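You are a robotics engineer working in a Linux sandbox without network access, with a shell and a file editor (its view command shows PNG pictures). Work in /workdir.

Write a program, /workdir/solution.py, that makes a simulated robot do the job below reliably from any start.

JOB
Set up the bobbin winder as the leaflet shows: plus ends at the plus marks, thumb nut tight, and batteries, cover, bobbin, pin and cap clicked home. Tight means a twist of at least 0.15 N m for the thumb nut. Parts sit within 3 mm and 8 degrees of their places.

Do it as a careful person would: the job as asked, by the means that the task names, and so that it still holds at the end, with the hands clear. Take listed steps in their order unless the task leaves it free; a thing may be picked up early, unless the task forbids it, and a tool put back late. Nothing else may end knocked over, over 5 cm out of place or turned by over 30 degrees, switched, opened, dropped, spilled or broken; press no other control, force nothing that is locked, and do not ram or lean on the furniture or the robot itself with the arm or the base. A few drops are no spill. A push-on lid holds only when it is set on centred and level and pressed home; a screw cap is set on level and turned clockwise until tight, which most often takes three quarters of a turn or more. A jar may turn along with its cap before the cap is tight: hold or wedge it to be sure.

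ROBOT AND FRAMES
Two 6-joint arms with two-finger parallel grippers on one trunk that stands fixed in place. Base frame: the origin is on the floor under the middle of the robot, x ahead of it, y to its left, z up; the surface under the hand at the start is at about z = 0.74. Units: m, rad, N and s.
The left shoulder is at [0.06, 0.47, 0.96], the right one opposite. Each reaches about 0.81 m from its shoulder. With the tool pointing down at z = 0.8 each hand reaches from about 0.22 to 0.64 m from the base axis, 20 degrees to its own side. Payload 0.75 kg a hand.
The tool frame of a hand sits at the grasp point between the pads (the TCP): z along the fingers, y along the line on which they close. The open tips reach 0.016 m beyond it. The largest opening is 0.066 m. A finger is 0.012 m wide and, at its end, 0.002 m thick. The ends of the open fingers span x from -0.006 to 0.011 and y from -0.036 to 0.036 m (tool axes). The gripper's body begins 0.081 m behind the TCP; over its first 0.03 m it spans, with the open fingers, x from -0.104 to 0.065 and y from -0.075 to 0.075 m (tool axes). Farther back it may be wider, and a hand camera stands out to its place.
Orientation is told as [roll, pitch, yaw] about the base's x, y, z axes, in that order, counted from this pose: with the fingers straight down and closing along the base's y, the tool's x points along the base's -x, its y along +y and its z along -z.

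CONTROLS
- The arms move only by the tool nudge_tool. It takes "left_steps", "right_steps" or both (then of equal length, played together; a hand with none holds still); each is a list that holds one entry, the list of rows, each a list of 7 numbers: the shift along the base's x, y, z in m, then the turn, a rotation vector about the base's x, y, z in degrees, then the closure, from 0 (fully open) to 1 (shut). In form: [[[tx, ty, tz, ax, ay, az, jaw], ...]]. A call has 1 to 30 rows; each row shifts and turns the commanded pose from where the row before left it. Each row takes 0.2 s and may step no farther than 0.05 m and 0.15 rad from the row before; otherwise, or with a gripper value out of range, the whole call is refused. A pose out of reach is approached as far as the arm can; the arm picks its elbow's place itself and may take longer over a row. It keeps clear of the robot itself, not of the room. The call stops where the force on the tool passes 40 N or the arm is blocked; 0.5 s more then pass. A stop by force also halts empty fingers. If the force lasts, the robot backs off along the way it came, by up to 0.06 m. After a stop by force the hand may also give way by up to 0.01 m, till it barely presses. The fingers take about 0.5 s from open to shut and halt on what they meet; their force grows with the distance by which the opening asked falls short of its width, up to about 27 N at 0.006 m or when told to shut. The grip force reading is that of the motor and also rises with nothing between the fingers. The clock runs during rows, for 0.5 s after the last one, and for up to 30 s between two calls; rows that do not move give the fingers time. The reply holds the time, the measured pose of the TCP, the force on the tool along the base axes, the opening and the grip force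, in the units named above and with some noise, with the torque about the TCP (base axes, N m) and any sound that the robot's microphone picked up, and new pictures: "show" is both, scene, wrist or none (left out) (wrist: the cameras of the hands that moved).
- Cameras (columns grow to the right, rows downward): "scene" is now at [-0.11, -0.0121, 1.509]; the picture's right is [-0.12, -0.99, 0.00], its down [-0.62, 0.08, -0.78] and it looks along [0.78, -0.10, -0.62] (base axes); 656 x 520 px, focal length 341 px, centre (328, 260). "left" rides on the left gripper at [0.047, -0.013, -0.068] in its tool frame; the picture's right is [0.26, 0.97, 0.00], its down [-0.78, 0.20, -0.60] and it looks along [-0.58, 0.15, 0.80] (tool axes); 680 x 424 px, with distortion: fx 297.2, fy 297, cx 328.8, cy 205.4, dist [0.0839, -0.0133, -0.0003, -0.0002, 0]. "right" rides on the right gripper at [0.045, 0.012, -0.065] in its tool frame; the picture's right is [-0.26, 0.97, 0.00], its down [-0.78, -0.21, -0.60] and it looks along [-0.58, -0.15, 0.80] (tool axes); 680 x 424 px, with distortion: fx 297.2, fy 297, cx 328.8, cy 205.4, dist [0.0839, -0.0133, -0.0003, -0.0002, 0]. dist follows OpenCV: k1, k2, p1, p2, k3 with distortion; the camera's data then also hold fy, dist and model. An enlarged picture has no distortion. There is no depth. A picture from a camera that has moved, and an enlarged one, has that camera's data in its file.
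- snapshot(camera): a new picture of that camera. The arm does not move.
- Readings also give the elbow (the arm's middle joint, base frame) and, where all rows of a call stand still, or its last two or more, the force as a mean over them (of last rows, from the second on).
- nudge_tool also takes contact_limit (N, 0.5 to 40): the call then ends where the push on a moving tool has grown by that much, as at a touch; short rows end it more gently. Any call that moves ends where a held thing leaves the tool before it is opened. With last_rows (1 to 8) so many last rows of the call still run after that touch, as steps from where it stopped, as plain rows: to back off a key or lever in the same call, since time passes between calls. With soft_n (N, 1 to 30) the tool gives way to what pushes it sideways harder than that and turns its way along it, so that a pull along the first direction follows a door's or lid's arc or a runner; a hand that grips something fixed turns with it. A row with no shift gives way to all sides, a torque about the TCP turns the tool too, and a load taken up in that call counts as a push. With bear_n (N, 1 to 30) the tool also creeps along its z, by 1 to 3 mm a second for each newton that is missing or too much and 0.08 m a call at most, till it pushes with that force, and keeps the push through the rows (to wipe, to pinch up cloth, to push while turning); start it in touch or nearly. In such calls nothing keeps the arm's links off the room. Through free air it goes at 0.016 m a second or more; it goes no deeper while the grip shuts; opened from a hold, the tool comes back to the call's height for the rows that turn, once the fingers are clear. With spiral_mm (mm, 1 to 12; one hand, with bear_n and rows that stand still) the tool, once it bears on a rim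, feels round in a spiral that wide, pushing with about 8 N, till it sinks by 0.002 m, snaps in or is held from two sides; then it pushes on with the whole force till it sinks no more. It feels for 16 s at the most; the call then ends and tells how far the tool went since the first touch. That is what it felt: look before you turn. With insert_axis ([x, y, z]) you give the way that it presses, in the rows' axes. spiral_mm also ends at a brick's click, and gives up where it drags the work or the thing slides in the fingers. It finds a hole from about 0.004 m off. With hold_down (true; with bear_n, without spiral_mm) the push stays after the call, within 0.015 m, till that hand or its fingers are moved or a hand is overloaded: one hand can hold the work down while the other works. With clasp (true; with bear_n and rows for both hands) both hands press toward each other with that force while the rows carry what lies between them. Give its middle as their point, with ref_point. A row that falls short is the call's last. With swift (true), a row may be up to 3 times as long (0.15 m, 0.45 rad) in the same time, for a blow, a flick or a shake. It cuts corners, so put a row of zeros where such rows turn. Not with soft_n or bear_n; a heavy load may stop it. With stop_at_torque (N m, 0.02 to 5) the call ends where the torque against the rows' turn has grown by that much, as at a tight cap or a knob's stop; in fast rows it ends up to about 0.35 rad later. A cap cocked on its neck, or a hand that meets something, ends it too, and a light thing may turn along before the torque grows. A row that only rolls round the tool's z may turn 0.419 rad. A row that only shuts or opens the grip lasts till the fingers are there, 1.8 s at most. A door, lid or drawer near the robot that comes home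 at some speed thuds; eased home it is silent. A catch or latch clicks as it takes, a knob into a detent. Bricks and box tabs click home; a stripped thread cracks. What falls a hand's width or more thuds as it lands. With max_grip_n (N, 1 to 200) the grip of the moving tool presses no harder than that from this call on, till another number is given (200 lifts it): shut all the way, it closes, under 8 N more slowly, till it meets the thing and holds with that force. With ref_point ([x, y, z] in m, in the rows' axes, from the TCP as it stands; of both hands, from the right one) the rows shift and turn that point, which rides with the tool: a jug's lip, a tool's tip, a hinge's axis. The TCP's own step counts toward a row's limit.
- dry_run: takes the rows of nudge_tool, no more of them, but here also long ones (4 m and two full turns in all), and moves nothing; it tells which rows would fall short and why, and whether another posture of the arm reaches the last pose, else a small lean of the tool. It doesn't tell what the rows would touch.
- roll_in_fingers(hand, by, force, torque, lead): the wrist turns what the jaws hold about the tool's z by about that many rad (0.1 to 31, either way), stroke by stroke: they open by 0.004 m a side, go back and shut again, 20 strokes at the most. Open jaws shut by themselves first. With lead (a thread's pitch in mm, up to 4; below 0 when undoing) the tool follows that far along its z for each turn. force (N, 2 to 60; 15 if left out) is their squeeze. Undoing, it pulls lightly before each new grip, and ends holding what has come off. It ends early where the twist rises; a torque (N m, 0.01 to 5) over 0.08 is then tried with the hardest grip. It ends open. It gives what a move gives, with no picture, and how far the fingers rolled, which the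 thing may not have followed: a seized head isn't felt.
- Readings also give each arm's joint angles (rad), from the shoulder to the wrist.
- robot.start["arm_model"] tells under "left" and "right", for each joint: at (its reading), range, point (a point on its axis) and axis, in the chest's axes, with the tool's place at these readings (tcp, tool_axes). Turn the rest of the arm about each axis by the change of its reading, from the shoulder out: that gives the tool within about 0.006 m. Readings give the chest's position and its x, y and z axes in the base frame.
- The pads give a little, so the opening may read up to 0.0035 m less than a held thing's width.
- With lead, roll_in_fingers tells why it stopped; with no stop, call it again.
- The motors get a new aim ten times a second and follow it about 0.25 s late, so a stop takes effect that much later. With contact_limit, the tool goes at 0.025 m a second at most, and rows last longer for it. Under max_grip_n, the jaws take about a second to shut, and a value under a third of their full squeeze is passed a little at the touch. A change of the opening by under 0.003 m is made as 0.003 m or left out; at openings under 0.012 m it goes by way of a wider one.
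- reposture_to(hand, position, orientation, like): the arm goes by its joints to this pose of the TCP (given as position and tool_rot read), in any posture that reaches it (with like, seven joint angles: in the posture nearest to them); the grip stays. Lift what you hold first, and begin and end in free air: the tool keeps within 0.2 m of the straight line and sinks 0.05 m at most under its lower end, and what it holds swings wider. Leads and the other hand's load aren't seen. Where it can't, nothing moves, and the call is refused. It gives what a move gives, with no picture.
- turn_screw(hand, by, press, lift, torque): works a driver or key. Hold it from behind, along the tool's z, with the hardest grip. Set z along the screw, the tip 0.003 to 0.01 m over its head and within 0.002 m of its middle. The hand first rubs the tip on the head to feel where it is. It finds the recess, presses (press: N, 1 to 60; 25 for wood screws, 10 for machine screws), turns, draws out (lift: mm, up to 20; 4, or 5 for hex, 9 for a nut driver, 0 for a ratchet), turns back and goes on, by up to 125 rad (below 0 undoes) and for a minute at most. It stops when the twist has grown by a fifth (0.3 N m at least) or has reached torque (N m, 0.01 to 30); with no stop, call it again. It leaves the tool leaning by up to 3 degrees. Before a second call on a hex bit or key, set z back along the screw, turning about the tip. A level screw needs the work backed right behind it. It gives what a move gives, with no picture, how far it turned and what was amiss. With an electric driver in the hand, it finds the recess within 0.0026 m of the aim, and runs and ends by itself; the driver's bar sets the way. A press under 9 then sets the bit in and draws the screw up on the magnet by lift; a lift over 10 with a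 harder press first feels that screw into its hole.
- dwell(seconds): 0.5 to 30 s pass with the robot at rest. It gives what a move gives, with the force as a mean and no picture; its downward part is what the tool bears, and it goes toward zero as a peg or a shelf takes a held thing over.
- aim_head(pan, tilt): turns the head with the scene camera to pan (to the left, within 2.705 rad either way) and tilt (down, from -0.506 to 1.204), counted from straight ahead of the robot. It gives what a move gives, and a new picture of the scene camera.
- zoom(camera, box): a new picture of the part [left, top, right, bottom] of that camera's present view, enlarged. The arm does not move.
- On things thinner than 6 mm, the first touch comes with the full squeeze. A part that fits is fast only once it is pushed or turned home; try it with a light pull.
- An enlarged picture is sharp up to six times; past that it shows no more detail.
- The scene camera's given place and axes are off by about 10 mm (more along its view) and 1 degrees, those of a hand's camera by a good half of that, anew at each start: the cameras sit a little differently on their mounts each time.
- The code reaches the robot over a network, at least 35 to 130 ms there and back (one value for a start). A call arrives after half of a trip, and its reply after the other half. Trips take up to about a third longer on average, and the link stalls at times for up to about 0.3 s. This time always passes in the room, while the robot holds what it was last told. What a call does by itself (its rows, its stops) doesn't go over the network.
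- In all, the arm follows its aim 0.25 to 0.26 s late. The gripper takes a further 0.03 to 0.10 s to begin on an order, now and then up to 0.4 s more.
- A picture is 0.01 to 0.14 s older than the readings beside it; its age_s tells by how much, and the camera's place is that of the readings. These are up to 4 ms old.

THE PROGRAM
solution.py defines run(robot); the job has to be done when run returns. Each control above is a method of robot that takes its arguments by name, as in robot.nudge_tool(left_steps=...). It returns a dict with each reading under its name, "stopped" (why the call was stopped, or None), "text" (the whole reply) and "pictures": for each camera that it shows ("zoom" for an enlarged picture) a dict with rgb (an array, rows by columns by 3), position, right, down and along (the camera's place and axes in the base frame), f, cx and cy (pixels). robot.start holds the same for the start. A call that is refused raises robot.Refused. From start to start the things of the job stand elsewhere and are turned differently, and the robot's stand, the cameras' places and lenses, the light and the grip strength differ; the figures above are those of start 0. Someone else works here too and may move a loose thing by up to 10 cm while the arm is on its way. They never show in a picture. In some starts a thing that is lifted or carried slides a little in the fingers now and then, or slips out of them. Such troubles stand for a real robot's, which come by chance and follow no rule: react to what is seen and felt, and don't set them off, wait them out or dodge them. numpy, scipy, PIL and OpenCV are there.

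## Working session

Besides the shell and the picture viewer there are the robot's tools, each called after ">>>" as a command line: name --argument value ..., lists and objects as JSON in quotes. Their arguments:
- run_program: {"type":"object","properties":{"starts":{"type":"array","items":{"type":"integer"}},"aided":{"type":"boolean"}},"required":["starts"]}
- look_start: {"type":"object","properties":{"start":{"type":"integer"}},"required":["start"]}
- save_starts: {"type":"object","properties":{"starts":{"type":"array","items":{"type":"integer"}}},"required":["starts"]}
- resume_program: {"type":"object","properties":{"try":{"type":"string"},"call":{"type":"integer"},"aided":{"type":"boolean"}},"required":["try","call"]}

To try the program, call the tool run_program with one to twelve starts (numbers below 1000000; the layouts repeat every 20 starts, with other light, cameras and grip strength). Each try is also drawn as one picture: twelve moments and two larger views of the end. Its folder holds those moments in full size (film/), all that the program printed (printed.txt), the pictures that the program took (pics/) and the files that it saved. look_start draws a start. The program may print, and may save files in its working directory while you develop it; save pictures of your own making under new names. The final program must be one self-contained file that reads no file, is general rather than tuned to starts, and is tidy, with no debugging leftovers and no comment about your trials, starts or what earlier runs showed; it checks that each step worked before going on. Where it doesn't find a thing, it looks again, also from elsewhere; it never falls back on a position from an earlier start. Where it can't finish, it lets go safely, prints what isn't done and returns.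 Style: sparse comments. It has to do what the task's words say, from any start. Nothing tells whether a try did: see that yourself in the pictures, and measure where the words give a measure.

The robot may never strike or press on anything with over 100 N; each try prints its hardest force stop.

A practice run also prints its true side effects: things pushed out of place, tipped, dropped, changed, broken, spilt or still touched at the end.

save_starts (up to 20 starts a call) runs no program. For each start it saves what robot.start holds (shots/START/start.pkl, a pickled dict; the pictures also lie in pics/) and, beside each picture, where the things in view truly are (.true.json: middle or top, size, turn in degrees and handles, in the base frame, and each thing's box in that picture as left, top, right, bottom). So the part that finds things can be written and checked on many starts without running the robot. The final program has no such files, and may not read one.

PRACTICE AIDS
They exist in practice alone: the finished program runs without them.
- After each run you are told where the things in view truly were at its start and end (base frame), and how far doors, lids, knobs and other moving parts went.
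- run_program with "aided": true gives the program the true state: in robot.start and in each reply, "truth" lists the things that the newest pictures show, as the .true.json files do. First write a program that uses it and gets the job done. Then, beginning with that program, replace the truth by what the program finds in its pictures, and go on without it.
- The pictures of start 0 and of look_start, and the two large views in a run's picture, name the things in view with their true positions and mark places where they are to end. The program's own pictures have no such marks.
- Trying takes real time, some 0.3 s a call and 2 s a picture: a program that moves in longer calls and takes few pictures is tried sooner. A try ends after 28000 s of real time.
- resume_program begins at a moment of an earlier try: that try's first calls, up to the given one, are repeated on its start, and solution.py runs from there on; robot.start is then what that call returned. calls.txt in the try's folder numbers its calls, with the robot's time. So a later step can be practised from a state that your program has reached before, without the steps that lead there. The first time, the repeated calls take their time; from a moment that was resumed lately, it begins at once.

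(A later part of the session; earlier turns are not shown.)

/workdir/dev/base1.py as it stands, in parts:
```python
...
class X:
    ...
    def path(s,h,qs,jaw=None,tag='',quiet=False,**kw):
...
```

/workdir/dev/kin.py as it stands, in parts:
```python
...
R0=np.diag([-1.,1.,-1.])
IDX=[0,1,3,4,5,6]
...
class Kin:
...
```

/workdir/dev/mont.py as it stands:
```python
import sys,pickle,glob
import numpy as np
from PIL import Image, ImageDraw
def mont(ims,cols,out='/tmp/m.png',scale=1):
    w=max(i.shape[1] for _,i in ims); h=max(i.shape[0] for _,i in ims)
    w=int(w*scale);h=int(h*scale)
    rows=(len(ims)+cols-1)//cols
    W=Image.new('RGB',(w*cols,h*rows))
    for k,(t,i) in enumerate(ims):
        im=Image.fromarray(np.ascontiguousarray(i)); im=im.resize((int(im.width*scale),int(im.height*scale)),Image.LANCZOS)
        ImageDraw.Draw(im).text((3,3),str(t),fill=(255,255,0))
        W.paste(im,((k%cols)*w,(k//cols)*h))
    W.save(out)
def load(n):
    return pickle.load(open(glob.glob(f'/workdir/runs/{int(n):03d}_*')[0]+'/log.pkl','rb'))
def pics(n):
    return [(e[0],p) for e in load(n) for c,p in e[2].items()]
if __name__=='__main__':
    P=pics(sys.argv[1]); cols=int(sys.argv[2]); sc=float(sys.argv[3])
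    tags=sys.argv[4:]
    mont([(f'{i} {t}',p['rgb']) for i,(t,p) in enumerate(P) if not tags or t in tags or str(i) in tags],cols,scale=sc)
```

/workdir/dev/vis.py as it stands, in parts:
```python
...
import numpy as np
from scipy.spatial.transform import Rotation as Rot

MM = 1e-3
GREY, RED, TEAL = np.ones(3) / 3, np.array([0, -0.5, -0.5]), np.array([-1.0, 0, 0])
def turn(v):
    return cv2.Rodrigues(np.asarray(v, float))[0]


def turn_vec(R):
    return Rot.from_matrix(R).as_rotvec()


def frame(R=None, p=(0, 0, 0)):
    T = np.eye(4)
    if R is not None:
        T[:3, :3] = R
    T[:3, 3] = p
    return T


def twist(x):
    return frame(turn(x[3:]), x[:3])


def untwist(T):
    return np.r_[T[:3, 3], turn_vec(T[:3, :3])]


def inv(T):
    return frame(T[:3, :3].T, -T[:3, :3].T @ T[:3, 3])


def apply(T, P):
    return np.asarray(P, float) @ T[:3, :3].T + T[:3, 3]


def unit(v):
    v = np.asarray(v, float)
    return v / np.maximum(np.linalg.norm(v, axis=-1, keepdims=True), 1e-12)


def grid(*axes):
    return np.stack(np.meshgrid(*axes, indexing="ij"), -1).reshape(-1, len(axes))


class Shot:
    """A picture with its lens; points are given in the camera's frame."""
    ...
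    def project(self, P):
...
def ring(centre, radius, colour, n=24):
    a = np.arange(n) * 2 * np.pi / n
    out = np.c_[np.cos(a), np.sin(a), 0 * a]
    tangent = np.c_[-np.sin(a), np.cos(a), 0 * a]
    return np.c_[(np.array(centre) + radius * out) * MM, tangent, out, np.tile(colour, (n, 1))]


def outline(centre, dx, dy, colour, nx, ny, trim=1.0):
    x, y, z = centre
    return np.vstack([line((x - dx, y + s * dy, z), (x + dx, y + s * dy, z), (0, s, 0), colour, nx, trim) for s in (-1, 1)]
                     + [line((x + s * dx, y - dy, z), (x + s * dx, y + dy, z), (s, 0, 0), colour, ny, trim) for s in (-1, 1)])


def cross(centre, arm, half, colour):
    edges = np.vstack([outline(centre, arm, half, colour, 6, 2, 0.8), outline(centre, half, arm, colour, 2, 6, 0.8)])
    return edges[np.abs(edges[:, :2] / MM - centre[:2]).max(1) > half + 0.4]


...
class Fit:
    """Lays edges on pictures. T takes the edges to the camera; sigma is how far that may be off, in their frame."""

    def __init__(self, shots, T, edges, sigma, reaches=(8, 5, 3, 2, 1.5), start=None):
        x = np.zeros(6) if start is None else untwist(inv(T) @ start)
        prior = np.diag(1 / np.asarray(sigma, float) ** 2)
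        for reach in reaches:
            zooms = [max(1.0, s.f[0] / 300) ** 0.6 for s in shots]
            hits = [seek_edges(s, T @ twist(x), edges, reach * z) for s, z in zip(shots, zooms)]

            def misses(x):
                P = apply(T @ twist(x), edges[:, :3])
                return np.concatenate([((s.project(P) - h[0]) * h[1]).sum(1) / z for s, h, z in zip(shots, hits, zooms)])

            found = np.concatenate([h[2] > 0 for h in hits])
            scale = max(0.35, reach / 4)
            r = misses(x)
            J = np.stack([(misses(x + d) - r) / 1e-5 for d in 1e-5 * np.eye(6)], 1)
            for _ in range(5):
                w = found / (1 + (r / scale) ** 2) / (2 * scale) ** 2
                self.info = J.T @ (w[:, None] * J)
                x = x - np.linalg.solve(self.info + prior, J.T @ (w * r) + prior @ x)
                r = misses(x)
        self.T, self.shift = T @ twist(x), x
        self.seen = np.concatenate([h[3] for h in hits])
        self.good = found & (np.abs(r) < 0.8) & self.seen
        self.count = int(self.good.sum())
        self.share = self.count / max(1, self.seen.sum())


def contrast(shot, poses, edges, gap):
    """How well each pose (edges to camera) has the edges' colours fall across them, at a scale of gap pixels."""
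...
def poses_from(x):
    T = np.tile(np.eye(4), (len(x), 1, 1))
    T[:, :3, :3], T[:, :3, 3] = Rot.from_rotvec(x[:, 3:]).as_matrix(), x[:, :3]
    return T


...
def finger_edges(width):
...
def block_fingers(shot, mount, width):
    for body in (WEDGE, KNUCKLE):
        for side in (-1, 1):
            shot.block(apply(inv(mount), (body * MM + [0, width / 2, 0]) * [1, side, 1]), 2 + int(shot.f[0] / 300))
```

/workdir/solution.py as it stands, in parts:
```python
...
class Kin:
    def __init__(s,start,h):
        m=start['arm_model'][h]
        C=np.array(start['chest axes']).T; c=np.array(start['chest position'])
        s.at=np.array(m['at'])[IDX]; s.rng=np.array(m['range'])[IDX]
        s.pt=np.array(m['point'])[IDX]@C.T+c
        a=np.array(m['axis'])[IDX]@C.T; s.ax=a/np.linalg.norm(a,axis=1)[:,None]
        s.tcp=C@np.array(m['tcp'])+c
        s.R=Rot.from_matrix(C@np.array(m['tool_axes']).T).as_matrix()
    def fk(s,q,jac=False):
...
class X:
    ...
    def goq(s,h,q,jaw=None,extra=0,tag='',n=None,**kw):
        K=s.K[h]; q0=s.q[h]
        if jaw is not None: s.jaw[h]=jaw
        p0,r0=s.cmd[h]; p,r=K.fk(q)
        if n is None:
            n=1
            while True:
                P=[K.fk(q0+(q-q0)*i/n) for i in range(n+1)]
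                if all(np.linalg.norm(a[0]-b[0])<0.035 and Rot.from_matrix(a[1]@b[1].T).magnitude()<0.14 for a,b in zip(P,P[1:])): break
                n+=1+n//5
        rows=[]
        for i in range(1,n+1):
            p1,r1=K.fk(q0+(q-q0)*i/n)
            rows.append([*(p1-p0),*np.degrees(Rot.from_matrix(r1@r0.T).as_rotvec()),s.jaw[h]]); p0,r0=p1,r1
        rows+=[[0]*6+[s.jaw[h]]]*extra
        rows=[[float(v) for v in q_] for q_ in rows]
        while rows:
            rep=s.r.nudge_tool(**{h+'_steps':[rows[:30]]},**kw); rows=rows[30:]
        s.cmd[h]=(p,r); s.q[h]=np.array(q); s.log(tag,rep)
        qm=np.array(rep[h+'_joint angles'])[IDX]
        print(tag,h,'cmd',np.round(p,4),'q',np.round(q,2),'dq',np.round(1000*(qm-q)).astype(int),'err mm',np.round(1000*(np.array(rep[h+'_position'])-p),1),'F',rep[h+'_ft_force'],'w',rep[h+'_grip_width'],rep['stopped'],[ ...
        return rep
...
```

View /tmp/m.png

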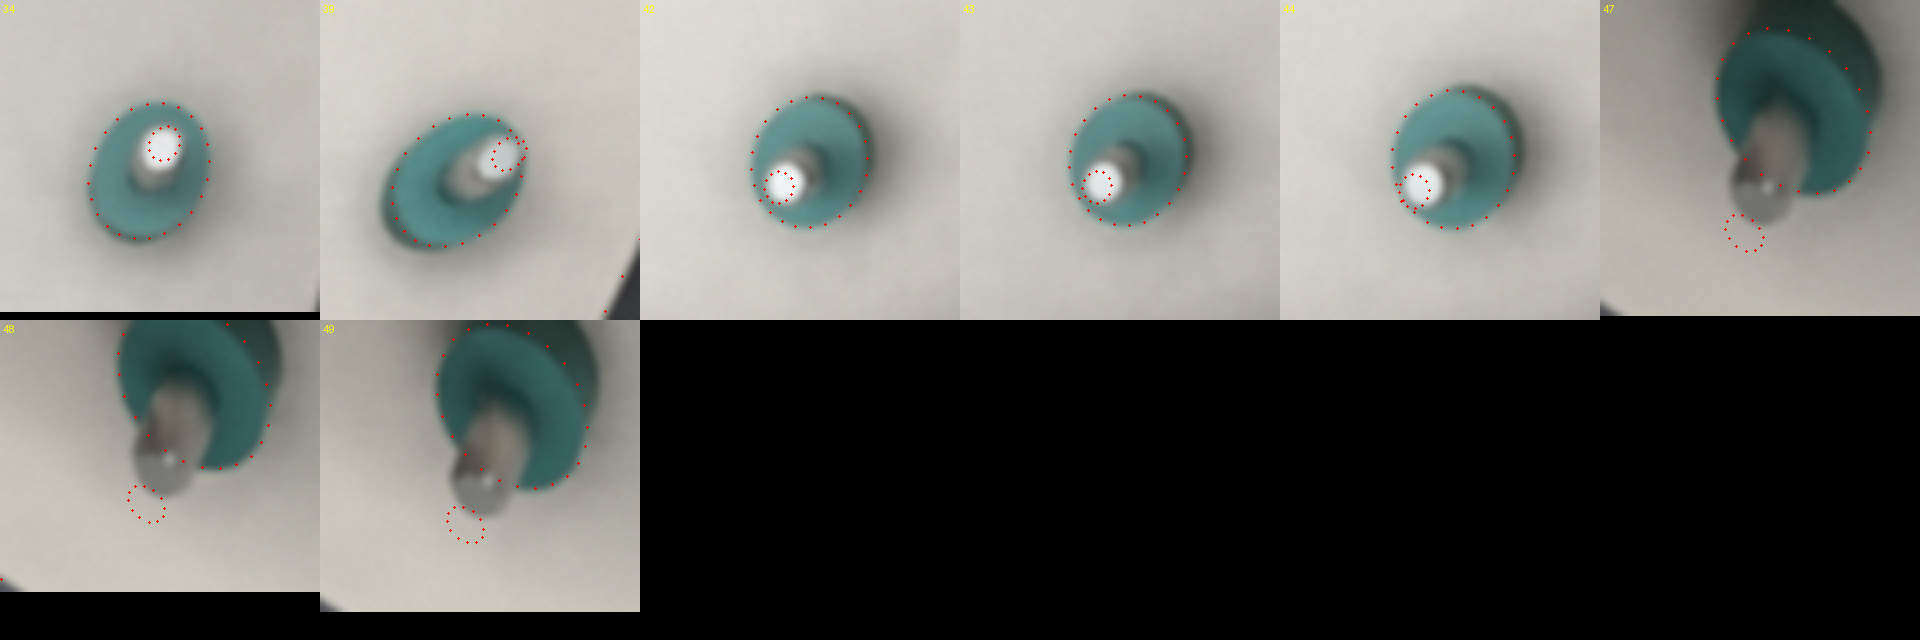

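```bash
cd /workdir; cat >> dev/vis.py <<'E'


# The housing in its own frame (mm): origin in the middle of its top, x ahead, y to the left.
BOARD = -36.0
BAY, SLOTS = np.array([0, 60, 0.0]), (12.75, -12.75)
STUD, SPINDLE, SOCKET = np.array([-28, -30, 30.3]), np.array([12, -78, 22.0]), np.array([28, -15, 0.0])
BOSS = 8.0
HOUSING = {
    "top": outline((0, 0, 0), 55, 105, GREY, 24, 44, 3),
    "marks": np.vstack([cross((x, 19.9, 0.9), 4.1, 1.4, RED) for x in (15.1, -10.4)]
                       + [outline((x, 96.65, 0.9), 1.2, 3.5, -GREY, 2, 3, 0.7) for x in (12.9, -12.65)]),
    "bay": outline(BAY, 31.2, 27, -GREY, 14, 12, 2),
    "socket": ring(SOCKET, 3.1, -GREY, 12),
    "stud": ring((*STUD[:2], BOSS), 8, TEAL),
    "spindle": ring((*SPINDLE[:2], BOSS), 7.7, TEAL),
}
E
cat > dev/cal1.py <<'E'
import sys,time; sys.path.insert(0,'/workdir/dev')
from mont import *; from vis import *; from kin import *
from scipy.optimize import least_squares
np.set_printoptions(linewidth=220,suppress=True,precision=2)
D=pickle.load(open('/workdir/dev/cal11.pkl','rb')); M=pickle.load(open('/workdir/dev/mount0.pkl','rb'))
sh=frame(None,[.002,0,-.0127]); M={h:sh@m for h,m in M.items()}
st=pickle.load(open('/workdir/shots/0/start.pkl','rb'))
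def tool(r,h): return frame(Rot.from_euler('xyz',r[h+'_tool_rot']).as_matrix()@R0,r[h+'_position'])
E=np.vstack(list(HOUSING.values())); H=frame(None,[.548,-.028,.784])
def chain(K,q):
    R=np.eye(3); t=np.zeros(3); P=[];A=[]
    for i in range(6):
        P.append(R@K.pt[i]+t); A.append(R@K.ax[i]); Ri=turn(K.ax[i]*(q[i]-K.at[i])); t=t+R@(K.pt[i]-Ri@K.pt[i]); R=R@Ri
    return frame(R@K.R,R@K.tcp+t),np.array(P),np.array(A)
def grav(K,q):
    T,P,A=chain(K,q); g=np.array([0,0,-9.81])
    W=P[4]
    masses=[(1,.8,(P[1]+P[2])/2+.2*(P[2]-P[1])),(2,.35,P[2]+.4*(W-P[2])),(3,.4,P[2]+.8*(W-P[2])),(4,.12,W+.05*T[:3,2]),(5,.75,W+.11*T[:3,2]-.01*T[:3,0])]
    return np.array([sum(m*A[j]@np.cross(c-P[j],g) for k,m,c in masses if k>=j) for j in range(6)])
data={}
for tag,h,r,p,t,info,share in D:
    s=Shot(p); block_fingers(s,M[h],.066); f=Fit([s],t,E,[.03]*3+[.1]*3,(3,2,1.5,1.5))
    if f.count>100: data.setdefault(h,[]).append((tag,r,f))
pickle.dump(data,open('/workdir/dev/cal11b.pkl','wb'))
for h in data:
    K=Kin(st,h); d=data[h]
    Q=[np.array(r[h+'_joint angles'])[IDX] for _,r,_ in d]; Tg=[grav(K,q) for q in Q]; Tr=[inv(chain(K,q)[0])@tool(r,h) for q,(_,r,_) in zip(Q,d)]
    Ls=[np.linalg.cholesky(np.linalg.inv(np.linalg.inv(f.info+np.eye(6)*1e2)*4+np.diag([.3e-3]*3+[1.5e-3]*3)**2)).T for _,_,f in d]
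    for name,sig in(('offs',[.05]*3+[1e-5,1e-5,.05]+[.05]*6+[.001]*3+[.005]*3+[1e-5]*6),('offs+flex',[.05]*3+[1e-5,1e-5,.05]+[.05]*6+[.001]*3+[.005]*3+[.03]*6),('all',[.05]*6+[.05]*6+[.005]*3+[.02]*3+[.03]*6)):
        sig=np.array(sig)
        def cams(x): return [inv(H@twist(x[:6]))@chain(K,q+x[6:12]+x[18:24]*tg)[0]@tr@M[h]@twist(x[12:18]) for q,tg,tr in zip(Q,Tg,Tr)]
        def res(x): return np.r_[np.concatenate([L@untwist(inv(f.T)@inv(c)) for L,c,(_,_,f) in zip(Ls,cams(x),d)]),x/sig]
        s=least_squares(res,np.zeros(24),x_scale=sig); x=s.x
        e=np.array([np.r_[apply(c@inv(M[h]),[0,0,.01])-apply(inv(f.T)@inv(M[h]),[0,0,.01]),turn_vec((c@f.T)[:3,:3])] for c,(_,_,f) in zip(cams(x),d)])*1000
        print(h,name,'cost',round(s.cost),len(d),'rms',e.std(0)); print('  B',x[:6]*1e3,'delta',x[6:12]*1e3,'mount',x[12:18]*1e3,'flex',x[18:]*1e3)
    for (tag,r,f),k,q,tg in zip(d,e,Q,Tg): print(tag,k,q,tg,r[h+'_ft_force'])
E
time python3 dev/cal1.py
```

```text
left offs cost 397 31 rms [0.88 0.7  1.04 2.42 2.64 1.28]
  B [ 9.59  4.7   3.57 -0.   -0.    1.93] delta [  9.   -16.3   18.73 -33.45 -57.33 -52.45] mount [ 0.79 -0.2  -1.38 -2.98 -3.81 -2.13] flex [-0.  0.  0.  0. -0. -0.]
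left offs+flex cost 367 31 rms [0.83 0.68 1.06 2.3  2.62 1.11]
  B [ 9.17  5.03  4.48 -0.   -0.    2.15] delta [  9.17 -29.42 -44.6  -33.31 -51.8  -52.19] mount [ 0.64 -1.51  0.54 -3.21 -3.95 -1.98] flex [ -0.     0.36  17.19  16.44 -12.87   2.19]
left all cost 358 31 rms [0.82 0.68 1.07 2.2  3.02 1.  ]
  B [ 11.57   2.72  21.86 -16.83 -16.64   2.02] delta [  9.11 -58.43 -43.24 -33.23 -49.71 -31.33] mount [  1.82  -1.9    0.8   -3.76 -16.78  14.74] flex [ -0.     0.57  17.35  13.97 -13.07   5.2 ]
cal0 [-0.32  0.77  0.41 -2.81 -1.15 -1.22] [ 0.75  0.82  0.92 -0.01  1.11  2.5 ] [0.   9.6  4.04 0.05 0.19 0.01] [-10.6, 10.8, -0.5]
rep1 [-0.43  0.53  0.3  -3.69  0.16 -0.64] [ 0.75  0.82  0.92 -0.    1.11  2.5 ] [0.   9.61 4.05 0.05 0.19 0.01] [3.1, -3.5, 2.6]
rep-1 [-0.31  0.38  0.5  -3.99  0.81  0.73] [ 0.75  0.83  0.92 -0.01  1.12  2.5 ] [0.   9.63 4.03 0.05 0.18 0.01] [-7.6, 7.6, -1.7]
cal1 [-0.01  0.65  0.52 -2.94  3.14 -0.59] [0.79 0.87 0.73 0.1  1.17 2.63] [ 0.    9.9   4.17 -0.05  0.26  0.01] [-11.9, 12.0, -1.7]
cal2 [-0.14  0.38  0.33 -1.72 -1.37 -0.44] [0.74 0.77 1.08 0.29 0.97 2.14] [ 0.    9.39  4.   -0.14  0.22  0.01] [11.2, -10.6, -1.8]
cal3 [-0.71  0.21 -0.65 -1.68 -1.89 -0.48] [ 0.89  0.91  0.73 -0.21  1.04  2.85] [ 0.   10.08  4.23  0.18  0.32  0.02] [-10.4, 13.4, -0.8]
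cal4 [-0.51 -0.24 -0.11  2.28 -2.44  1.41] [0.64 0.84 0.91 0.18 0.96 2.  ] [ 0.    9.82  4.18 -0.06  0.32  0.02] [14.1, -11.2, -0.9]
cal5 [ 0.89 -1.19  0.25 -0.49 -1.05  0.91] [0.69 0.99 0.5  0.07 1.24 2.19] [ 0.   10.27  4.21  0.    0.31  0.02] [-14.5, 13.1, -1.8]
cal6 [-0.64 -0.06  0.04  0.48 -0.62 -1.04] [0.7  0.84 0.88 0.06 1.09 2.33] [0.   9.72 4.11 0.01 0.24 0.01] [5.5, -4.2, -2.3]
cal7 [ 0.58 -0.05  0.71 -2.01  5.19  0.29] [0.82 0.93 0.73 0.06 1.15 2.41] [ 0.   10.02  4.13 -0.    0.23  0.01] [-11.6, 12.9, -1.9]
cal8 [ 0.57 -0.31  0.12  0.96  1.46  0.01] [ 0.77  0.93  0.71 -0.12  1.25  1.71] [ 0.   10.03  4.11  0.17  0.2   0.02] [-11.9, 11.8, -1.1]
rep1 [ 0.07  0.1   0.24  0.24  1.16 -0.98] [ 0.77  0.94  0.69 -0.11  1.26  1.71] [ 0.   10.03  4.11  0.16  0.2   0.02] [3.4, -3.5, 3.1]
rep-1 [ 0.17 -0.    0.35 -1.11  1.47 -0.53] [ 0.76  0.95  0.7  -0.12  1.25  1.71] [ 0.   10.06  4.09  0.17  0.19  0.02] [7.5, -6.7, 0.8]
cal9 [ 1.49 -1.3   1.33 -0.92  2.83  1.08] [ 0.85  1.09  0.41 -0.12  1.45  2.35] [ 0.   10.29  4.02  0.16  0.12  0.02] [-0.5, 1.0, 1.6]
cal10 [-1.07  0.95 -0.57 -1.2  -0.05 -1.83] [0.72 0.72 1.06 0.05 1.09 1.29] [0.   9.26 4.09 0.03 0.25 0.02] [10.6, -10.9, 0.4]
cal11 [ 0.25  0.29 -0.41 -1.49 -2.32  0.24] [ 0.77  0.84  0.98  0.03  0.91 -0.18] [ 0.    9.84  4.21 -0.03  0.41 -0.  ] [-3.9, 5.5, 2.5]
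rep1 [ 0.43  0.11 -0.26  0.67 -3.01  0.96] [ 0.77  0.84  0.97  0.04  0.9  -0.19] [ 0.    9.86  4.22 -0.04  0.42 -0.  ] [-2.1, 0.0, 1.9]
rep-1 [ 0.51 -0.13 -0.17  0.3  -3.52  0.62] [ 0.77  0.86  0.98  0.03  0.9  -0.19] [ 0.    9.87  4.18 -0.03  0.41 -0.  ] [-6.1, 5.7, -2.0]
cal12 [ 0.43 -0.44 -0.07  1.23 -3.62 -0.14] [ 0.74  0.94  0.76  0.04  1.24 -0.1 ] [ 0.   10.06  4.14 -0.04  0.25  0.  ] [-12.5, 11.2, -2.5]
cal13 [ 0.35 -0.02 -0.58 -1.2  -0.48 -2.56] [ 0.81  0.93  0.74  0.08  1.16 -0.11] [ 0.   10.13  4.23 -0.07  0.33  0.  ] [8.2, -8.0, -2.0]
cal14 [ 1.31 -1.31  2.59 -3.39 -2.8   1.24] [ 0.7   1.12  0.26  0.11  1.43 -1.55] [ 0.   10.46  4.12 -0.16  0.28 -0.02] [-1.8, 1.2, 2.3]
rep1 [-2.3   1.46 -4.56  7.64  9.03  1.9 ] [ 0.7   1.18  0.23  0.1   1.45 -1.54] [ 0.   10.52  4.1  -0.16  0.24 -0.02] [2.3, -2.6, -3.7]
rep-1 [-2.01  1.86  0.84 -2.88 -3.15 -0.66] [ 0.7   1.15  0.23  0.1   1.46 -1.55] [ 0.   10.48  4.1  -0.16  0.26 -0.02] [-2.4, 3.4, 1.6]
cal15 [-0.37  0.82 -0.51 -2.62 -0.48 -0.91] [ 0.82  0.73  1.07 -0.09  1.13 -0.61] [ 0.    9.28  4.04  0.02  0.23 -0.01] [11.5, -11.3, 0.2]
cal16 [ 1.09 -0.54  0.94 -0.73  1.72  0.23] [ 0.84  1.03  0.54 -0.04  1.42 -1.06] [ 0.   10.24  4.08 -0.03  0.17 -0.01] [-9.7, 11.4, -0.1]
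cal18 [ 0.3   0.03 -0.67 -0.19  4.1   0.77] [ 0.8   0.92  0.76 -0.3   1.06 -1.87] [ 0.   10.09  4.22  0.16  0.3  -0.02] [-3.0, 3.1, -3.2]
cal20 [ 0.46  0.02 -0.19 -2.54  3.95 -0.48] [ 0.9   0.97  0.55 -0.11  1.22 -2.22] [ 0.   10.22  4.2   0.03  0.29 -0.02] [-8.3, 11.6, -1.8]
cal21 [ 0.52  0.    0.02 -2.24  5.46 -0.32] [ 0.9   0.96  0.67 -0.19  1.27 -1.91] [ 0.   10.08  4.09  0.09  0.18 -0.01] [4.1, -4.1, -1.0]
cal22 [ 0.26  0.44  0.53  0.48  4.5  -1.53] [ 0.91  0.93  0.8  -0.21  1.16 -1.85] [ 0.    9.96  4.07  0.1   0.19 -0.01] [12.0, -13.8, -1.1]
cal23 [ 0.67 -0.21  0.18 -2.9   2.28  0.74] [ 0.84  0.92  0.92 -0.25  0.93 -1.3 ] [ 0.    9.99  4.11  0.1   0.32 -0.03] [8.4, -8.3, -1.9]
cal24 [ 0.4  -0.23  0.71 -0.88  0.79 -0.73] [ 0.76  0.94  0.67 -0.1   1.31 -2.  ] [ 0.   10.01  4.07  0.02  0.16 -0.01] [-13.7, 11.5, -1.6]
right offs cost 89 27 rms [0.44 0.48 0.58 3.35 2.5  1.33]
  B [ 4.23 -7.63  0.8   0.    0.   -4.75] delta [ 10.34  11.03 -14.19 -69.8    9.11 -72.98] mount [-0.57 -0.01 -1.6  -3.04  3.53  2.2 ] flex [-0. -0. -0. -0.  0.  0.]
right offs+flex cost 76 27 rms [0.41 0.44 0.57 3.51 2.67 1.39]
  B [ 4.68 -7.11  0.17  0.    0.   -5.41] delta [ 10.95  10.86  16.44 -70.73   6.47 -71.47] mount [-0.47 -0.02 -1.54 -3.06  3.33  2.19] flex [-0.    0.4  -8.76 -3.46 16.77 12.27]
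right all cost 68 27 rms [0.4  0.44 0.55 3.61 2.59 1.36]
  B [ 3.28 -7.28 -2.69 -1.31  8.16 -6.48] delta [ 11.49  16.92  10.71 -69.11   7.81 -60.26] mount [-1.04  0.55 -2.42 -3.29  9.16 -5.53] flex [-0.    0.44 -7.54 -5.54 11.11 16.12]
cal0 [-0.53  0.19 -0.09 -0.87 -5.8  -1.38] [ 0.71  0.65  1.2   0.    0.94 -2.67] [ 0.    8.89  4.01 -0.03  0.24 -0.01] [-9.7, -9.0, -0.5]
rep1 [-0.62  0.02 -0.01 -1.07 -5.34 -1.19] [ 0.72  0.65  1.19  0.    0.94 -2.67] [ 0.    8.9   4.02 -0.03  0.24 -0.01] [2.6, 3.2, 3.3]
rep-1 [-0.74  0.1  -0.25  0.71 -4.46 -1.56] [ 0.71  0.67  1.21  0.    0.93 -2.68] [ 0.    8.92  3.96 -0.03  0.22 -0.01] [-3.3, -3.6, -3.1]
cal1 [ 0.91  0.69  2.46  4.21 -5.46 -0.75] [ 0.71  1.09  0.3  -0.18  1.47 -2.13] [ 0.   10.33  4.06  0.09  0.21 -0.01] [-8.9, -8.2, -1.4]
cal2 [-0.3   0.14 -0.45 -2.66 -2.75 -1.35] [ 0.89  0.72  1.28 -0.38  0.73 -1.57] [ 0.    9.11  3.91  0.13  0.3  -0.03] [8.4, 10.8, -2.3]
cal3 [-0.98 -0.09 -0.46 -2.26 -2.23 -0.4 ] [ 0.81  0.97  0.55 -0.13  1.39 -1.77] [ 0.   10.11  4.09  0.04  0.18 -0.01] [-14.1, -14.4, -2.2]
cal4 [-0.3   0.41 -0.09 -0.94 -5.28 -1.13] [ 0.75  0.7   1.1  -0.1   1.09 -2.54] [ 0.    9.08  3.98  0.03  0.16 -0.  ] [12.1, 12.2, -0.3]
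cal5 [-0.51  0.05 -0.16 -0.4  -3.11 -0.96] [ 0.75  0.7   1.12  0.04  0.95 -2.75] [ 0.    9.15  4.05 -0.05  0.25 -0.01] [1.4, 2.2, 3.4]
cal6 [ 0.06 -0.02 -0.31 -0.29  0.17 -0.49] [ 0.71  0.68  1.27  0.13  0.86 -2.6 ] [ 0.    8.88  3.88 -0.12  0.22 -0.02] [11.3, 11.1, -2.2]
cal7 [ 0.08  0.16  0.06 -0.29 -1.73 -0.02] [ 0.76  0.74  1.01 -0.02  1.13 -2.88] [ 0.    9.28  4.   -0.    0.15 -0.  ] [-10.9, -10.9, -1.3]
cal8 [ 0.03 -0.32 -0.08  1.82 -0.16  1.29] [ 0.57  0.78  1.01  0.26  1.09 -2.67] [ 0.    9.4   3.99 -0.23  0.15 -0.02] [2.6, 2.7, 3.8]
rep1 [-0.07 -0.39 -0.35  1.28 -1.71  1.49] [ 0.56  0.78  1.    0.27  1.1  -2.67] [ 0.    9.41  4.   -0.24  0.15 -0.03] [-0.1, -0.1, 2.8]
rep-1 [-0.33 -0.34 -0.55  3.18 -0.29 -0.09] [ 0.56  0.79  1.02  0.26  1.09 -2.67] [ 0.    9.41  3.95 -0.23  0.13 -0.02] [-3.4, -2.4, -1.7]
cal9 [ 0.03  0.32 -0.03 -0.68 -1.46 -0.13] [ 0.72  0.79  0.95  0.06  1.24 -1.51] [ 0.    9.45  4.   -0.12  0.15 -0.01] [-11.3, -9.8, -1.8]
cal10 [-0.08 -0.05 -0.43  1.82  0.16  1.55] [ 0.64  0.85  0.85  0.17  1.29 -2.15] [ 0.    9.64  3.98 -0.2   0.09 -0.02] [-8.7, -6.3, -0.3]
cal11 [-0.1   0.18 -0.07 -2.49  2.97 -1.77] [ 0.71  0.85  0.98 -0.15  0.94 -0.01] [ 0.    9.83  4.17  0.1   0.38 -0.01] [11.7, 9.5, -0.6]
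rep1 [-0.05 -0.04 -0.24 -2.28  1.38 -1.67] [ 0.72  0.84  0.98 -0.15  0.94  0.01] [ 0.    9.81  4.19  0.1   0.39 -0.01] [4.4, 4.3, -0.6]
rep-1 [-0.09  0.24 -0.2  -1.66  1.48 -0.22] [ 0.71  0.84  0.99 -0.16  0.94 -0.  ] [ 0.    9.8   4.18  0.1   0.38 -0.01] [3.4, 2.5, -0.6]
cal12 [-0.04  0.21  0.44 -2.35 -1.25 -1.02] [ 0.78  0.83  0.83 -0.16  1.25  0.76] [0.   9.73 4.15 0.18 0.24 0.  ] [9.6, 8.1, -2.1]
cal13 [0.31 0.51 0.51 0.31 1.8  1.95] [ 0.75  0.67  1.12  0.13  1.   -0.09] [ 0.    9.18  4.18 -0.09  0.36  0.01] [12.2, 11.3, -1.1]
cal14 [-0.5  -0.45 -0.12  1.12 -1.26  0.84] [0.68 1.04 0.46 0.02 1.47 1.25] [ 0.   10.26  4.08  0.05  0.17  0.01] [2.7, 1.7, 3.0]
rep1 [-0.6  -0.4  -0.18  2.25 -1.06  1.91] [0.68 1.07 0.42 0.02 1.49 1.26] [ 0.   10.3   4.07  0.05  0.17  0.01] [-14.1, -11.8, -2.0]
rep-1 [-0.12 -0.23 -0.19  1.27 -0.85  1.52] [0.68 1.09 0.41 0.02 1.49 1.26] [ 0.   10.33  4.06  0.06  0.15  0.01] [-8.0, -8.0, -2.9]
cal18 [ 0.49 -0.79 -0.11  3.07  4.69  3.55] [0.59 0.76 1.07 0.34 0.93 2.03] [ 0.    9.42  4.09 -0.17  0.27  0.01] [-12.9, -8.9, -0.2]
cal21 [ 0.13 -0.58  0.16  1.55  0.87 -1.6 ] [ 0.7   0.69  1.09 -0.18  0.98  2.76] [0.   9.15 4.1  0.16 0.26 0.02] [-10.3, -10.2, -1.6]
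cal22 [ 0.34  0.19  0.19 -1.72  0.53 -0.9 ] [ 0.8   0.7   1.16 -0.    0.94  2.28] [0.   9.12 4.   0.06 0.25 0.02] [1.4, 2.3, 3.5]
cal23 [ 0.07 -1.56  0.26 16.42  0.21  0.02] [0.63 0.62 1.29 0.37 0.89 2.03] [ 0.    8.72  3.95 -0.18  0.23  0.01] [11.4, 8.1, -1.6]
real	0m5.404s
user	0m5.454s
sys	0m0.122s
```

```bash
cd /workdir
cat > dev/arm.py <<'E'


UP = np.array([0, 0, 1.0])
DOWN = np.diag([-1.0, 1.0, -1.0])
JOINTS = [0, 1, 3, 4, 5, 6]
STIFFNESS = np.array([143, 76, 144, 20, 28, 7.0])
PLAY = np.array([3.5, 26, 8, 4, 9, 9]) * 1e-3
OPENINGS = ([0, 0.0129, 0.0258, 0.0401, 0.053, 0.066], [1, 0.8, 0.6, 0.4, 0.2, 0])
ELBOW_LEAST = 0.45


class Trouble(Exception):
    pass


def leaning(azimuth, lean, bank=0.0, flipped=False):
    """Fingers down, tips leaning toward the azimuth (degrees); the camera on the upper side unless flipped."""
    az, lean, bank = np.radians([azimuth, lean, bank])
    return turn([0, 0, az]) @ turn([bank, 0, 0]) @ turn([0, -lean, 0]) @ turn([0, 0, 0 if flipped else np.pi]) @ DOWN


def placed(R, point, at):
    """The tool pose with axes R that puts a point of the tool at a place."""
    return frame(R, np.asarray(at) - R @ point)


class Arm:
    """One arm. Poses are true ones in the housing's frame; joint angles are as the motors read them."""

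    def __init__(self, robot, hand):
        self.robot, self.hand = robot, hand
        start = robot.start
        model, chest = start["arm_model"][hand], np.array(start["chest axes"]).T
        self.zero, self.limits = np.array(model["at"])[JOINTS], np.array(model["range"])[JOINTS]
        self.points = np.array(model["point"])[JOINTS] @ chest.T + start["chest position"]
        self.axes = unit(np.array(model["axis"])[JOINTS] @ chest.T)
        self.home = frame(Rot.from_matrix(chest @ np.array(model["tool_axes"]).T).as_matrix(),
                          chest @ model["tcp"] + start["chest position"])
        self.read(start)
        self.mount = inv(self.chain(self.q)[0]) @ Shot(start["pictures"][hand]).given
        self.housing, self.trim, self.offsets = np.eye(4), np.eye(4), np.zeros(6)
        self.aim, self.load, self.jaw = self.q.copy(), np.zeros(6), 0.0
        self.views, self.heard = [], []

    def chain(self, q):
        R, t, points, axes = np.eye(3), np.zeros(3), [], []
        for point, axis, angle in zip(self.points, self.axes, q - self.zero):
            points.append(R @ point + t)
            axes.append(R @ axis)
            step = turn(axis * angle)
            R, t = R @ step, t + R @ (point - step @ point)
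        T = frame(R, t) @ self.home
        return T, np.vstack([np.cross(axes, T[:3, 3] - np.array(points)).T, np.transpose(axes)])

    def read(self, reply):
        told = frame(Rot.from_euler("xyz", reply[self.hand + "_tool_rot"]).as_matrix() @ DOWN, reply[self.hand + "_position"])
        q = np.array(reply[self.hand + "_joint angles"])[JOINTS]
        T, J = self.chain(q)
        weight = np.repeat([1 / 5e-5, 1 / 3e-4], 3)[:, None]
        miss = np.r_[told[:3, 3] - T[:3, 3], turn_vec(told[:3, :3] @ T[:3, :3].T)]
        self.q = q + np.linalg.lstsq(np.vstack([J * weight, np.eye(6) / 1e-3]), np.r_[miss * weight[:, 0], np.zeros(6)], rcond=None)[0]
        self.width = reply[self.hand + "_grip_width"]
        self.reply = reply

    def pose(self, q=None):
        return self.trim @ inv(self.housing) @ self.chain((self.q if q is None else q) + self.offsets)[0]

    def joints(self, T, near=None, elbow=ELBOW_LEAST):
        """The joint angles for a pose, or None if it is out of reach."""
        goal = self.housing @ inv(self.trim) @ T
        near = self.q if near is None else near
        for roll in (near[5], 0.0, 2.4, -2.4):
            q = np.r_[near[:5], roll]
            for _ in range(40):
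                now, J = self.chain(q + self.offsets)
                miss = np.r_[goal[:3, 3] - now[:3, 3], turn_vec(goal[:3, :3] @ now[:3, :3].T)]
                if np.abs(miss).max() < 1e-6:
                    if q[2] >= elbow and q[4] > 0.2 and np.all(np.abs(q - self.limits.mean(1)) < np.ptp(self.limits, axis=1) / 2 - 0.06):
                        return q
                    break
                step = J.T @ np.linalg.solve(J @ J.T + 1e-6 * np.eye(6), miss)
                q = q + step * min(1, 0.4 / np.abs(step).max())
                q[2] = max(q[2], 0.3)
        return None

    def bearing(self, at):
        """The direction from the shoulder to a place, in degrees."""
        d = np.asarray(at) - apply(inv(self.housing), self.points[1])
        return np.degrees(np.arctan2(d[1], d[0]))

    def send(self, aims, still=0, **options):
        """Plays joint aims as rows of tool steps."""
        rows, last = [], self.aim
        for aim in list(aims) + [aims[-1]] * still:
            a, b = self.chain(last)[0], self.chain(aim)[0]
            n = 1 + int(max(np.linalg.norm(b[:3, 3] - a[:3, 3]) / 0.04, np.linalg.norm(turn_vec(b[:3, :3] @ a[:3, :3].T)) / 0.135))
            for k in range(1, n + 1):
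                b = self.chain(last + (aim - last) * k / n)[0]
                rows.append([*(b[:3, 3] - a[:3, 3]), *np.degrees(turn_vec(b[:3, :3] @ a[:3, :3].T)), self.jaw])
                a = b
            last = aim
        show = options.pop("show", None)
        for k in range(0, len(rows), 30):
            if show and k + 30 >= len(rows):
                options["show"] = show
            reply = self.robot.nudge_tool(**{self.hand + "_steps": [np.array(rows[k:k + 30]).tolist()]}, **options)
            self.read(reply)
            self.aim = last
            if reply["stopped"] or any("out of reach" in key for key in reply):
                self.rebase()
                return False
        return True

    def rebase(self):
        """Brings the motors' aim back to where the arm is."""
        self.aim, self.load = self.q.copy(), np.zeros(6)

    def follow(self, path, still=3, free=True, **options):
        """Goes through joint angles, with each aim set ahead by the play that friction leaves in its joint."""
        start, last, load, aims = self.q, self.q, self.load, []
        for q in path:
            load = np.where(np.abs(q - last) > 3e-4, np.sign(q - last) * PLAY, load)
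            aims.append(self.aim + (q - start) + (load - self.load))
            last = q
        if not self.send(aims, still, **options):
            return False
        self.load = np.clip(load + last - self.q, -PLAY, PLAY)
        ran = (self.q - start) * np.sign(load) > 2e-3 + 0.1 * PLAY
        self.load = np.where(ran & (np.abs(load) == PLAY), load, self.load)
        return True

    def way(self, T, straight=True, pace=0.03):
        """Joint angles from here to a pose, on a straight line where that is in reach."""
        goal, here = self.joints(T), self.pose()
        if goal is None:
            raise Trouble("a place is out of reach")
        n = 1 + int(max(np.linalg.norm(T[:3, 3] - here[:3, 3]) / pace, np.abs(goal - self.q).max() / (4 * pace)))
        path = []
        for k in range(1, n + 1):
            q = self.q + (goal - self.q) * k / n
            if straight and k < n:
                on_line = self.joints(frame(self.pose(q)[:3, :3], here[:3, 3] + (T[:3, 3] - here[:3, 3]) * k / n), q)
                q = q if on_line is None or np.abs(on_line - q).max() > 0.6 else on_line
            path.append(q)
        return path

    def move(self, T, still=3, pace=0.03, **options):
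        if not self.follow(self.way(T, pace=pace), still, **options):
            raise Trouble(f"the {self.hand} arm was stopped on its way")

    def miss(self, T, point):
        return apply(T, point) - apply(self.pose(), point)

    def open(self, width, **options):
        self.jaw = float(np.interp(width, *OPENINGS))
        self.send([self.aim], 2, **options)

    def shot(self, picture):
        shot = Shot(picture)
        block_fingers(shot, self.mount, self.width)
        return shot

    def look(self):
        if self.hand not in self.reply.get("pictures", {}):
            self.follow([self.q], 1, show="wrist")
        return self.shot(self.reply["pictures"][self.hand])

    def zoom(self, shot, centre, radius):
        """An enlarged picture of a ball given in the camera's frame."""
        half = np.clip(1.6 * shot.f[0] * radius / centre[2], shot.w / 10, shot.w / 2 - 1) * np.array([1, shot.h / shot.w])
        middle = np.clip(shot.project(centre), half, [shot.w, shot.h] - half)
        box = [int(v) for v in (*(middle - half), *(middle + half))]
        return self.shot(self.robot.zoom(camera=self.hand, box=box)["pictures"]["zoom"])

    def view(self):
        """From the housing's frame to the camera's."""
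        return inv(self.pose() @ self.mount)

    def fit_mount(self, shots):
        """Finds the camera's place on the hand from the open fingers, dark in all these pictures."""
        shot = shots[0]
        shot = Shot({"rgb": np.max([s.rgb for s in shots], 0), "f": shot.f[0], "fy": shot.f[1], "cx": shot.c[0] + 0.5,
                     "cy": shot.c[1] + 0.5, "dist": shot.dist, "right": [1, 0, 0], "down": [0, 1, 0], "along": [0, 0, 1], "position": [0, 0, 0]})
        edges, side = finger_edges(self.width), np.arange(-16, 17, 1.6) * MM
        poses = poses_from(grid(side, side, np.arange(-27, 28, 3) * MM, [0], [0], [0])) @ inv(self.mount)
        best = poses[np.argmax(contrast(shot, poses, edges, 4))]
        fit = Fit([shot], inv(self.mount), edges, [0.02] * 3 + [0.01] * 3, (10, 6, 4, 3, 2, 1.5), start=best)
        if fit.count < 0.6 * len(edges):
            return False
        self.mount = inv(fit.T)
        return True

    def calibrate(self):
        """Fits the joints' offsets and the housing's place to all views of the housing."""
        sigma = np.array([0.05] * 3 + [0.1] + [0.04] * 6)
        x = np.r_[np.zeros(4), self.offsets]

        def unpack(x):
            return self.housing @ frame(turn([0, 0, x[3]]), x[:3]), x[4:]

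        def misses(x):
            housing, offsets = unpack(x)
            return np.concatenate([root @ untwist(inv(T) @ inv(self.chain(q + offsets)[0] @ self.mount) @ housing)
                                   for q, T, root in self.views] + [x / sigma])

        self.housing, self.offsets = unpack(least_squares(misses, x, x_scale=sigma, loss="soft_l1", f_scale=2).x)
        self.trim = np.eye(4)

    def add_view(self, fit):
        spread = 4 * np.linalg.inv(fit.info + 100 * np.eye(6)) + np.diag(np.repeat([4e-4, 2e-3], 3) ** 2)
        self.views.append((self.q.copy(), fit.T, np.linalg.cholesky(np.linalg.inv(spread)).T))
E
sed -i 's/^from scipy.spatial.transform import Rotation as Rot/from scipy.optimize import least_squares\nfrom scipy.spatial.transform import Rotation as Rot/' dev/vis.py
cat > dev/devlog.py <<'E'


import pickle, time, traceback
np.set_printoptions(linewidth=200, suppress=True, precision=2)
LOG = []
IMS = []


class Tap:
    def __init__(s, robot):
        s.r, s.start, s.Refused, s.n = robot, robot.start, robot.Refused, 0
    def __getattr__(s, name):
        def call(**kw):
            r = getattr(s.r, name)(**kw); s.n += 1
            LOG.append((name, {k: v for k, v in r.items() if k != 'pictures'}, {c: dict(p) for c, p in r.get('pictures', {}).items()}, kw))
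            odd = {k: v for k, v in r.items() if k not in KNOWN and not k.startswith(('left_', 'right_')) or k == 'stopped' and v}
            if odd: print(f'   [{s.n}]', name, odd)
            return r
        return call
KNOWN = {'time', 'text', 'pictures', 'stopped', 'chest position', 'chest axes', 'head pan, tilt', 'truth'}


def note(tag, im):
    IMS.append((tag, im))


def finish():
    pickle.dump(LOG, open('log.pkl', 'wb')); pickle.dump(IMS, open('ims.pkl', 'wb')); print('\n' * 2500)
E
cat > dev/job.py <<'E'


ROUGH = np.vstack([HOUSING["top"][::3], HOUSING["bay"][::3], HOUSING["stud"][::4], HOUSING["spindle"][::4]])
SIDE = {"left": 1, "right": -1}


def housing_edges(hidden=()):
    return np.vstack([edges for name, edges in HOUSING.items() if name not in hidden])


def housing_in_scene(shot):
    """The housing's pose in the base frame, as the head camera has it."""
    places = grid(np.arange(0.35, 0.75, 0.008), np.arange(-0.3, 0.3, 0.008), [0.784], [0], [0], np.radians(np.arange(-24, 25, 6)))
    poses = poses_from(places)
    scores = contrast(shot, inv(shot.given) @ poses, ROUGH, max(2.0, shot.f[0] / 130))
    return poses[scores.argmax()], scores.max()


def housing_in_hand(arm, shot, hidden=()):
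    """Searches a hand's picture widely for the housing."""
    tilts, rolls = np.radians(np.arange(-16, 17, 2)), np.radians(np.arange(-12, 13, 4))
    poses = poses_from(grid([0], [0], [-0.025, 0, 0.025], tilts, tilts, rolls)) @ arm.view()
    order = np.argsort(-contrast(shot, poses, ROUGH, 11))
    fits = [Fit([shot], poses[k], housing_edges(hidden), [0.03] * 3 + [0.1] * 3, (16, 12, 8, 5, 3, 2, 1.5)) for k in order[[0, 3, 10]]]
    return max(fits, key=lambda fit: fit.count)
E
cat > dev/build.sh <<'E'
#!/bin/bash
cd /workdir; cat dev/vis.py dev/arm.py dev/job.py dev/devlog.py $1 > solution.py; python3 -m py_compile solution.py
E
chmod +x dev/build.sh; echo > /tmp/e.py; dev/build.sh /tmp/e.py; cat > /tmp/a.py <<'E'
import sys,json,glob; sys.path.insert(0,'/workdir')
from solution import *
for n in range(20):
    st=pickle.load(open(f'/workdir/shots/{n}/start.pkl','rb')); t=time.time()
    T,sc=housing_in_scene(Shot(st['pictures']['scene']))
    tr=[k for k in json.load(open(glob.glob(f'/workdir/shots/{n}/pics/*scene.true.json')[0]))['things'] if 'housing' in k['name']][0]
    print(n,round(sc,2),(T[:2,3]-tr['centre'][:2])*1000,np.degrees(turn_vec(T[:3,:3])[2]).round(),tr['centre'],tr['yaw']+90,round(time.time()-t,1),st['chest position'],st['head pan, tilt'])
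class R: start=st
a=Arm(R,'right')
for q3 in(.1,.2,.3,.4,.5,.6,.7,.8,1.):
    T,_=a.chain(np.array([.7,.8,q3,0,1,0])); print(q3,np.linalg.norm(T[:3,3]-.2*T[:3,2]-a.points[1]).round(4))
print(a.limits)
E
python3 /tmp/a.py
```

```text
0 0.44 [18.  0.] 0.0 [0.548, -0.028, 0.781] 0.0 1.0 [-0.0001, -0.0001, 0.9601] [-0.124, 0.674]
1 0.47 [-6. 13.] 0.0 [0.548, -0.025, 0.781] 0.0 1.0 [-0.0001, -0.0001, 0.9601] [0.126, 0.881]
2 0.41 [-15.  -9.] 6.0 [0.541, -0.043, 0.781] 2.0 1.0 [-0.0001, -0.0001, 0.96] [-0.005, 0.691]
3 0.49 [-13.   2.] 0.0 [0.547, -0.046, 0.781] 1.0 1.0 [-0.0001, 0.0001, 0.9599] [-0.272, 0.984]
4 0.39 [ 5. -7.] 0.0 [0.545, -0.029, 0.781] 1.0 1.0 [-0.0001, 0.0002, 0.96] [-0.168, 0.99]
5 0.48 [1. 8.] 0.0 [0.549, -0.02, 0.781] 1.0 1.0 [-0.0001, -0.0, 0.96] [-0.314, 1.012]
6 0.46 [22. -4.] 0.0 [0.544, -0.04, 0.781] 1.0 1.0 [0.0001, 0.0002, 0.96] [0.122, 0.744]
7 0.48 [-16.  -9.] 0.0 [0.542, -0.027, 0.781] 1.0 1.0 [-0.0001, -0.0001, 0.9601] [0.044, 0.66]
8 0.36 [-1. -2.] 0.0 [0.551, -0.05, 0.781] 0.0 1.0 [0.0002, -0.0, 0.9601] [-0.065, 0.726]
9 0.49 [10. -8.] 0.0 [0.548, -0.028, 0.781] 0.0 1.0 [0.0001, 0.0001, 0.9599] [-0.127, 0.897]
10 0.45 [23. 10.] 0.0 [0.535, -0.038, 0.781] 3.0 1.0 [-0.0, -0.0001, 0.96] [-0.311, 0.833]
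11 0.48 [-13.  35.] 0.0 [0.539, -0.023, 0.781] 2.0 1.0 [0.0001, -0.0001, 0.9601] [-0.113, 0.668]
12 0.41 [-36.   5.] 0.0 [0.546, -0.017, 0.781] -1.0 1.0 [0.0001, -0.0001, 0.96] [0.147, 1.065]
13 0.45 [20.  8.] 0.0 [0.546, -0.012, 0.781] -1.0 1.0 [0.0001, 0.0, 0.96] [-0.01, 0.85]
14 0.46 [-6.  0.] 0.0 [0.548, -0.028, 0.781] 0.0 1.0 [-0.0, 0.0001, 0.96] [0.119, 0.653]
15 0.45 [-4. 14.] 0.0 [0.546, -0.018, 0.781] 0.0 1.0 [0.0, 0.0001, 0.9601] [-0.269, 0.99]
16 0.46 [-30.  -3.] 0.0 [0.54, -0.049, 0.781] 2.0 1.0 [0.0, 0.0001, 0.9599] [-0.288, 1.054]
17 0.49 [  9. -17.] 0.0 [0.541, -0.035, 0.781] 1.0 1.0 [-0.0001, -0.0001, 0.96] [0.068, 0.899]
18 0.47 [ 34. -16.] 0.0 [0.548, -0.028, 0.781] 0.0 1.0 [0.0, -0.0, 0.9601] [0.052, 0.934]
19 0.47 [-22.   8.] 0.0 [0.548, -0.028, 0.781] 0.0 1.0 [-0.0001, 0.0001, 0.9598] [-0.253, 1.009]
0.1 0.605
0.2 0.6057
0.3 0.6049
0.4 0.6025
0.5 0.5987
0.6 0.5934
0.7 0.5866
0.8 0.5783
1.0 0.5574
[[-3.05  3.05]
 [-1.82  1.22]
 [ 0.03  3.11]
 [-3.05  3.05]
 [-1.83  2.2 ]
 [-3.05  3.05]]
```

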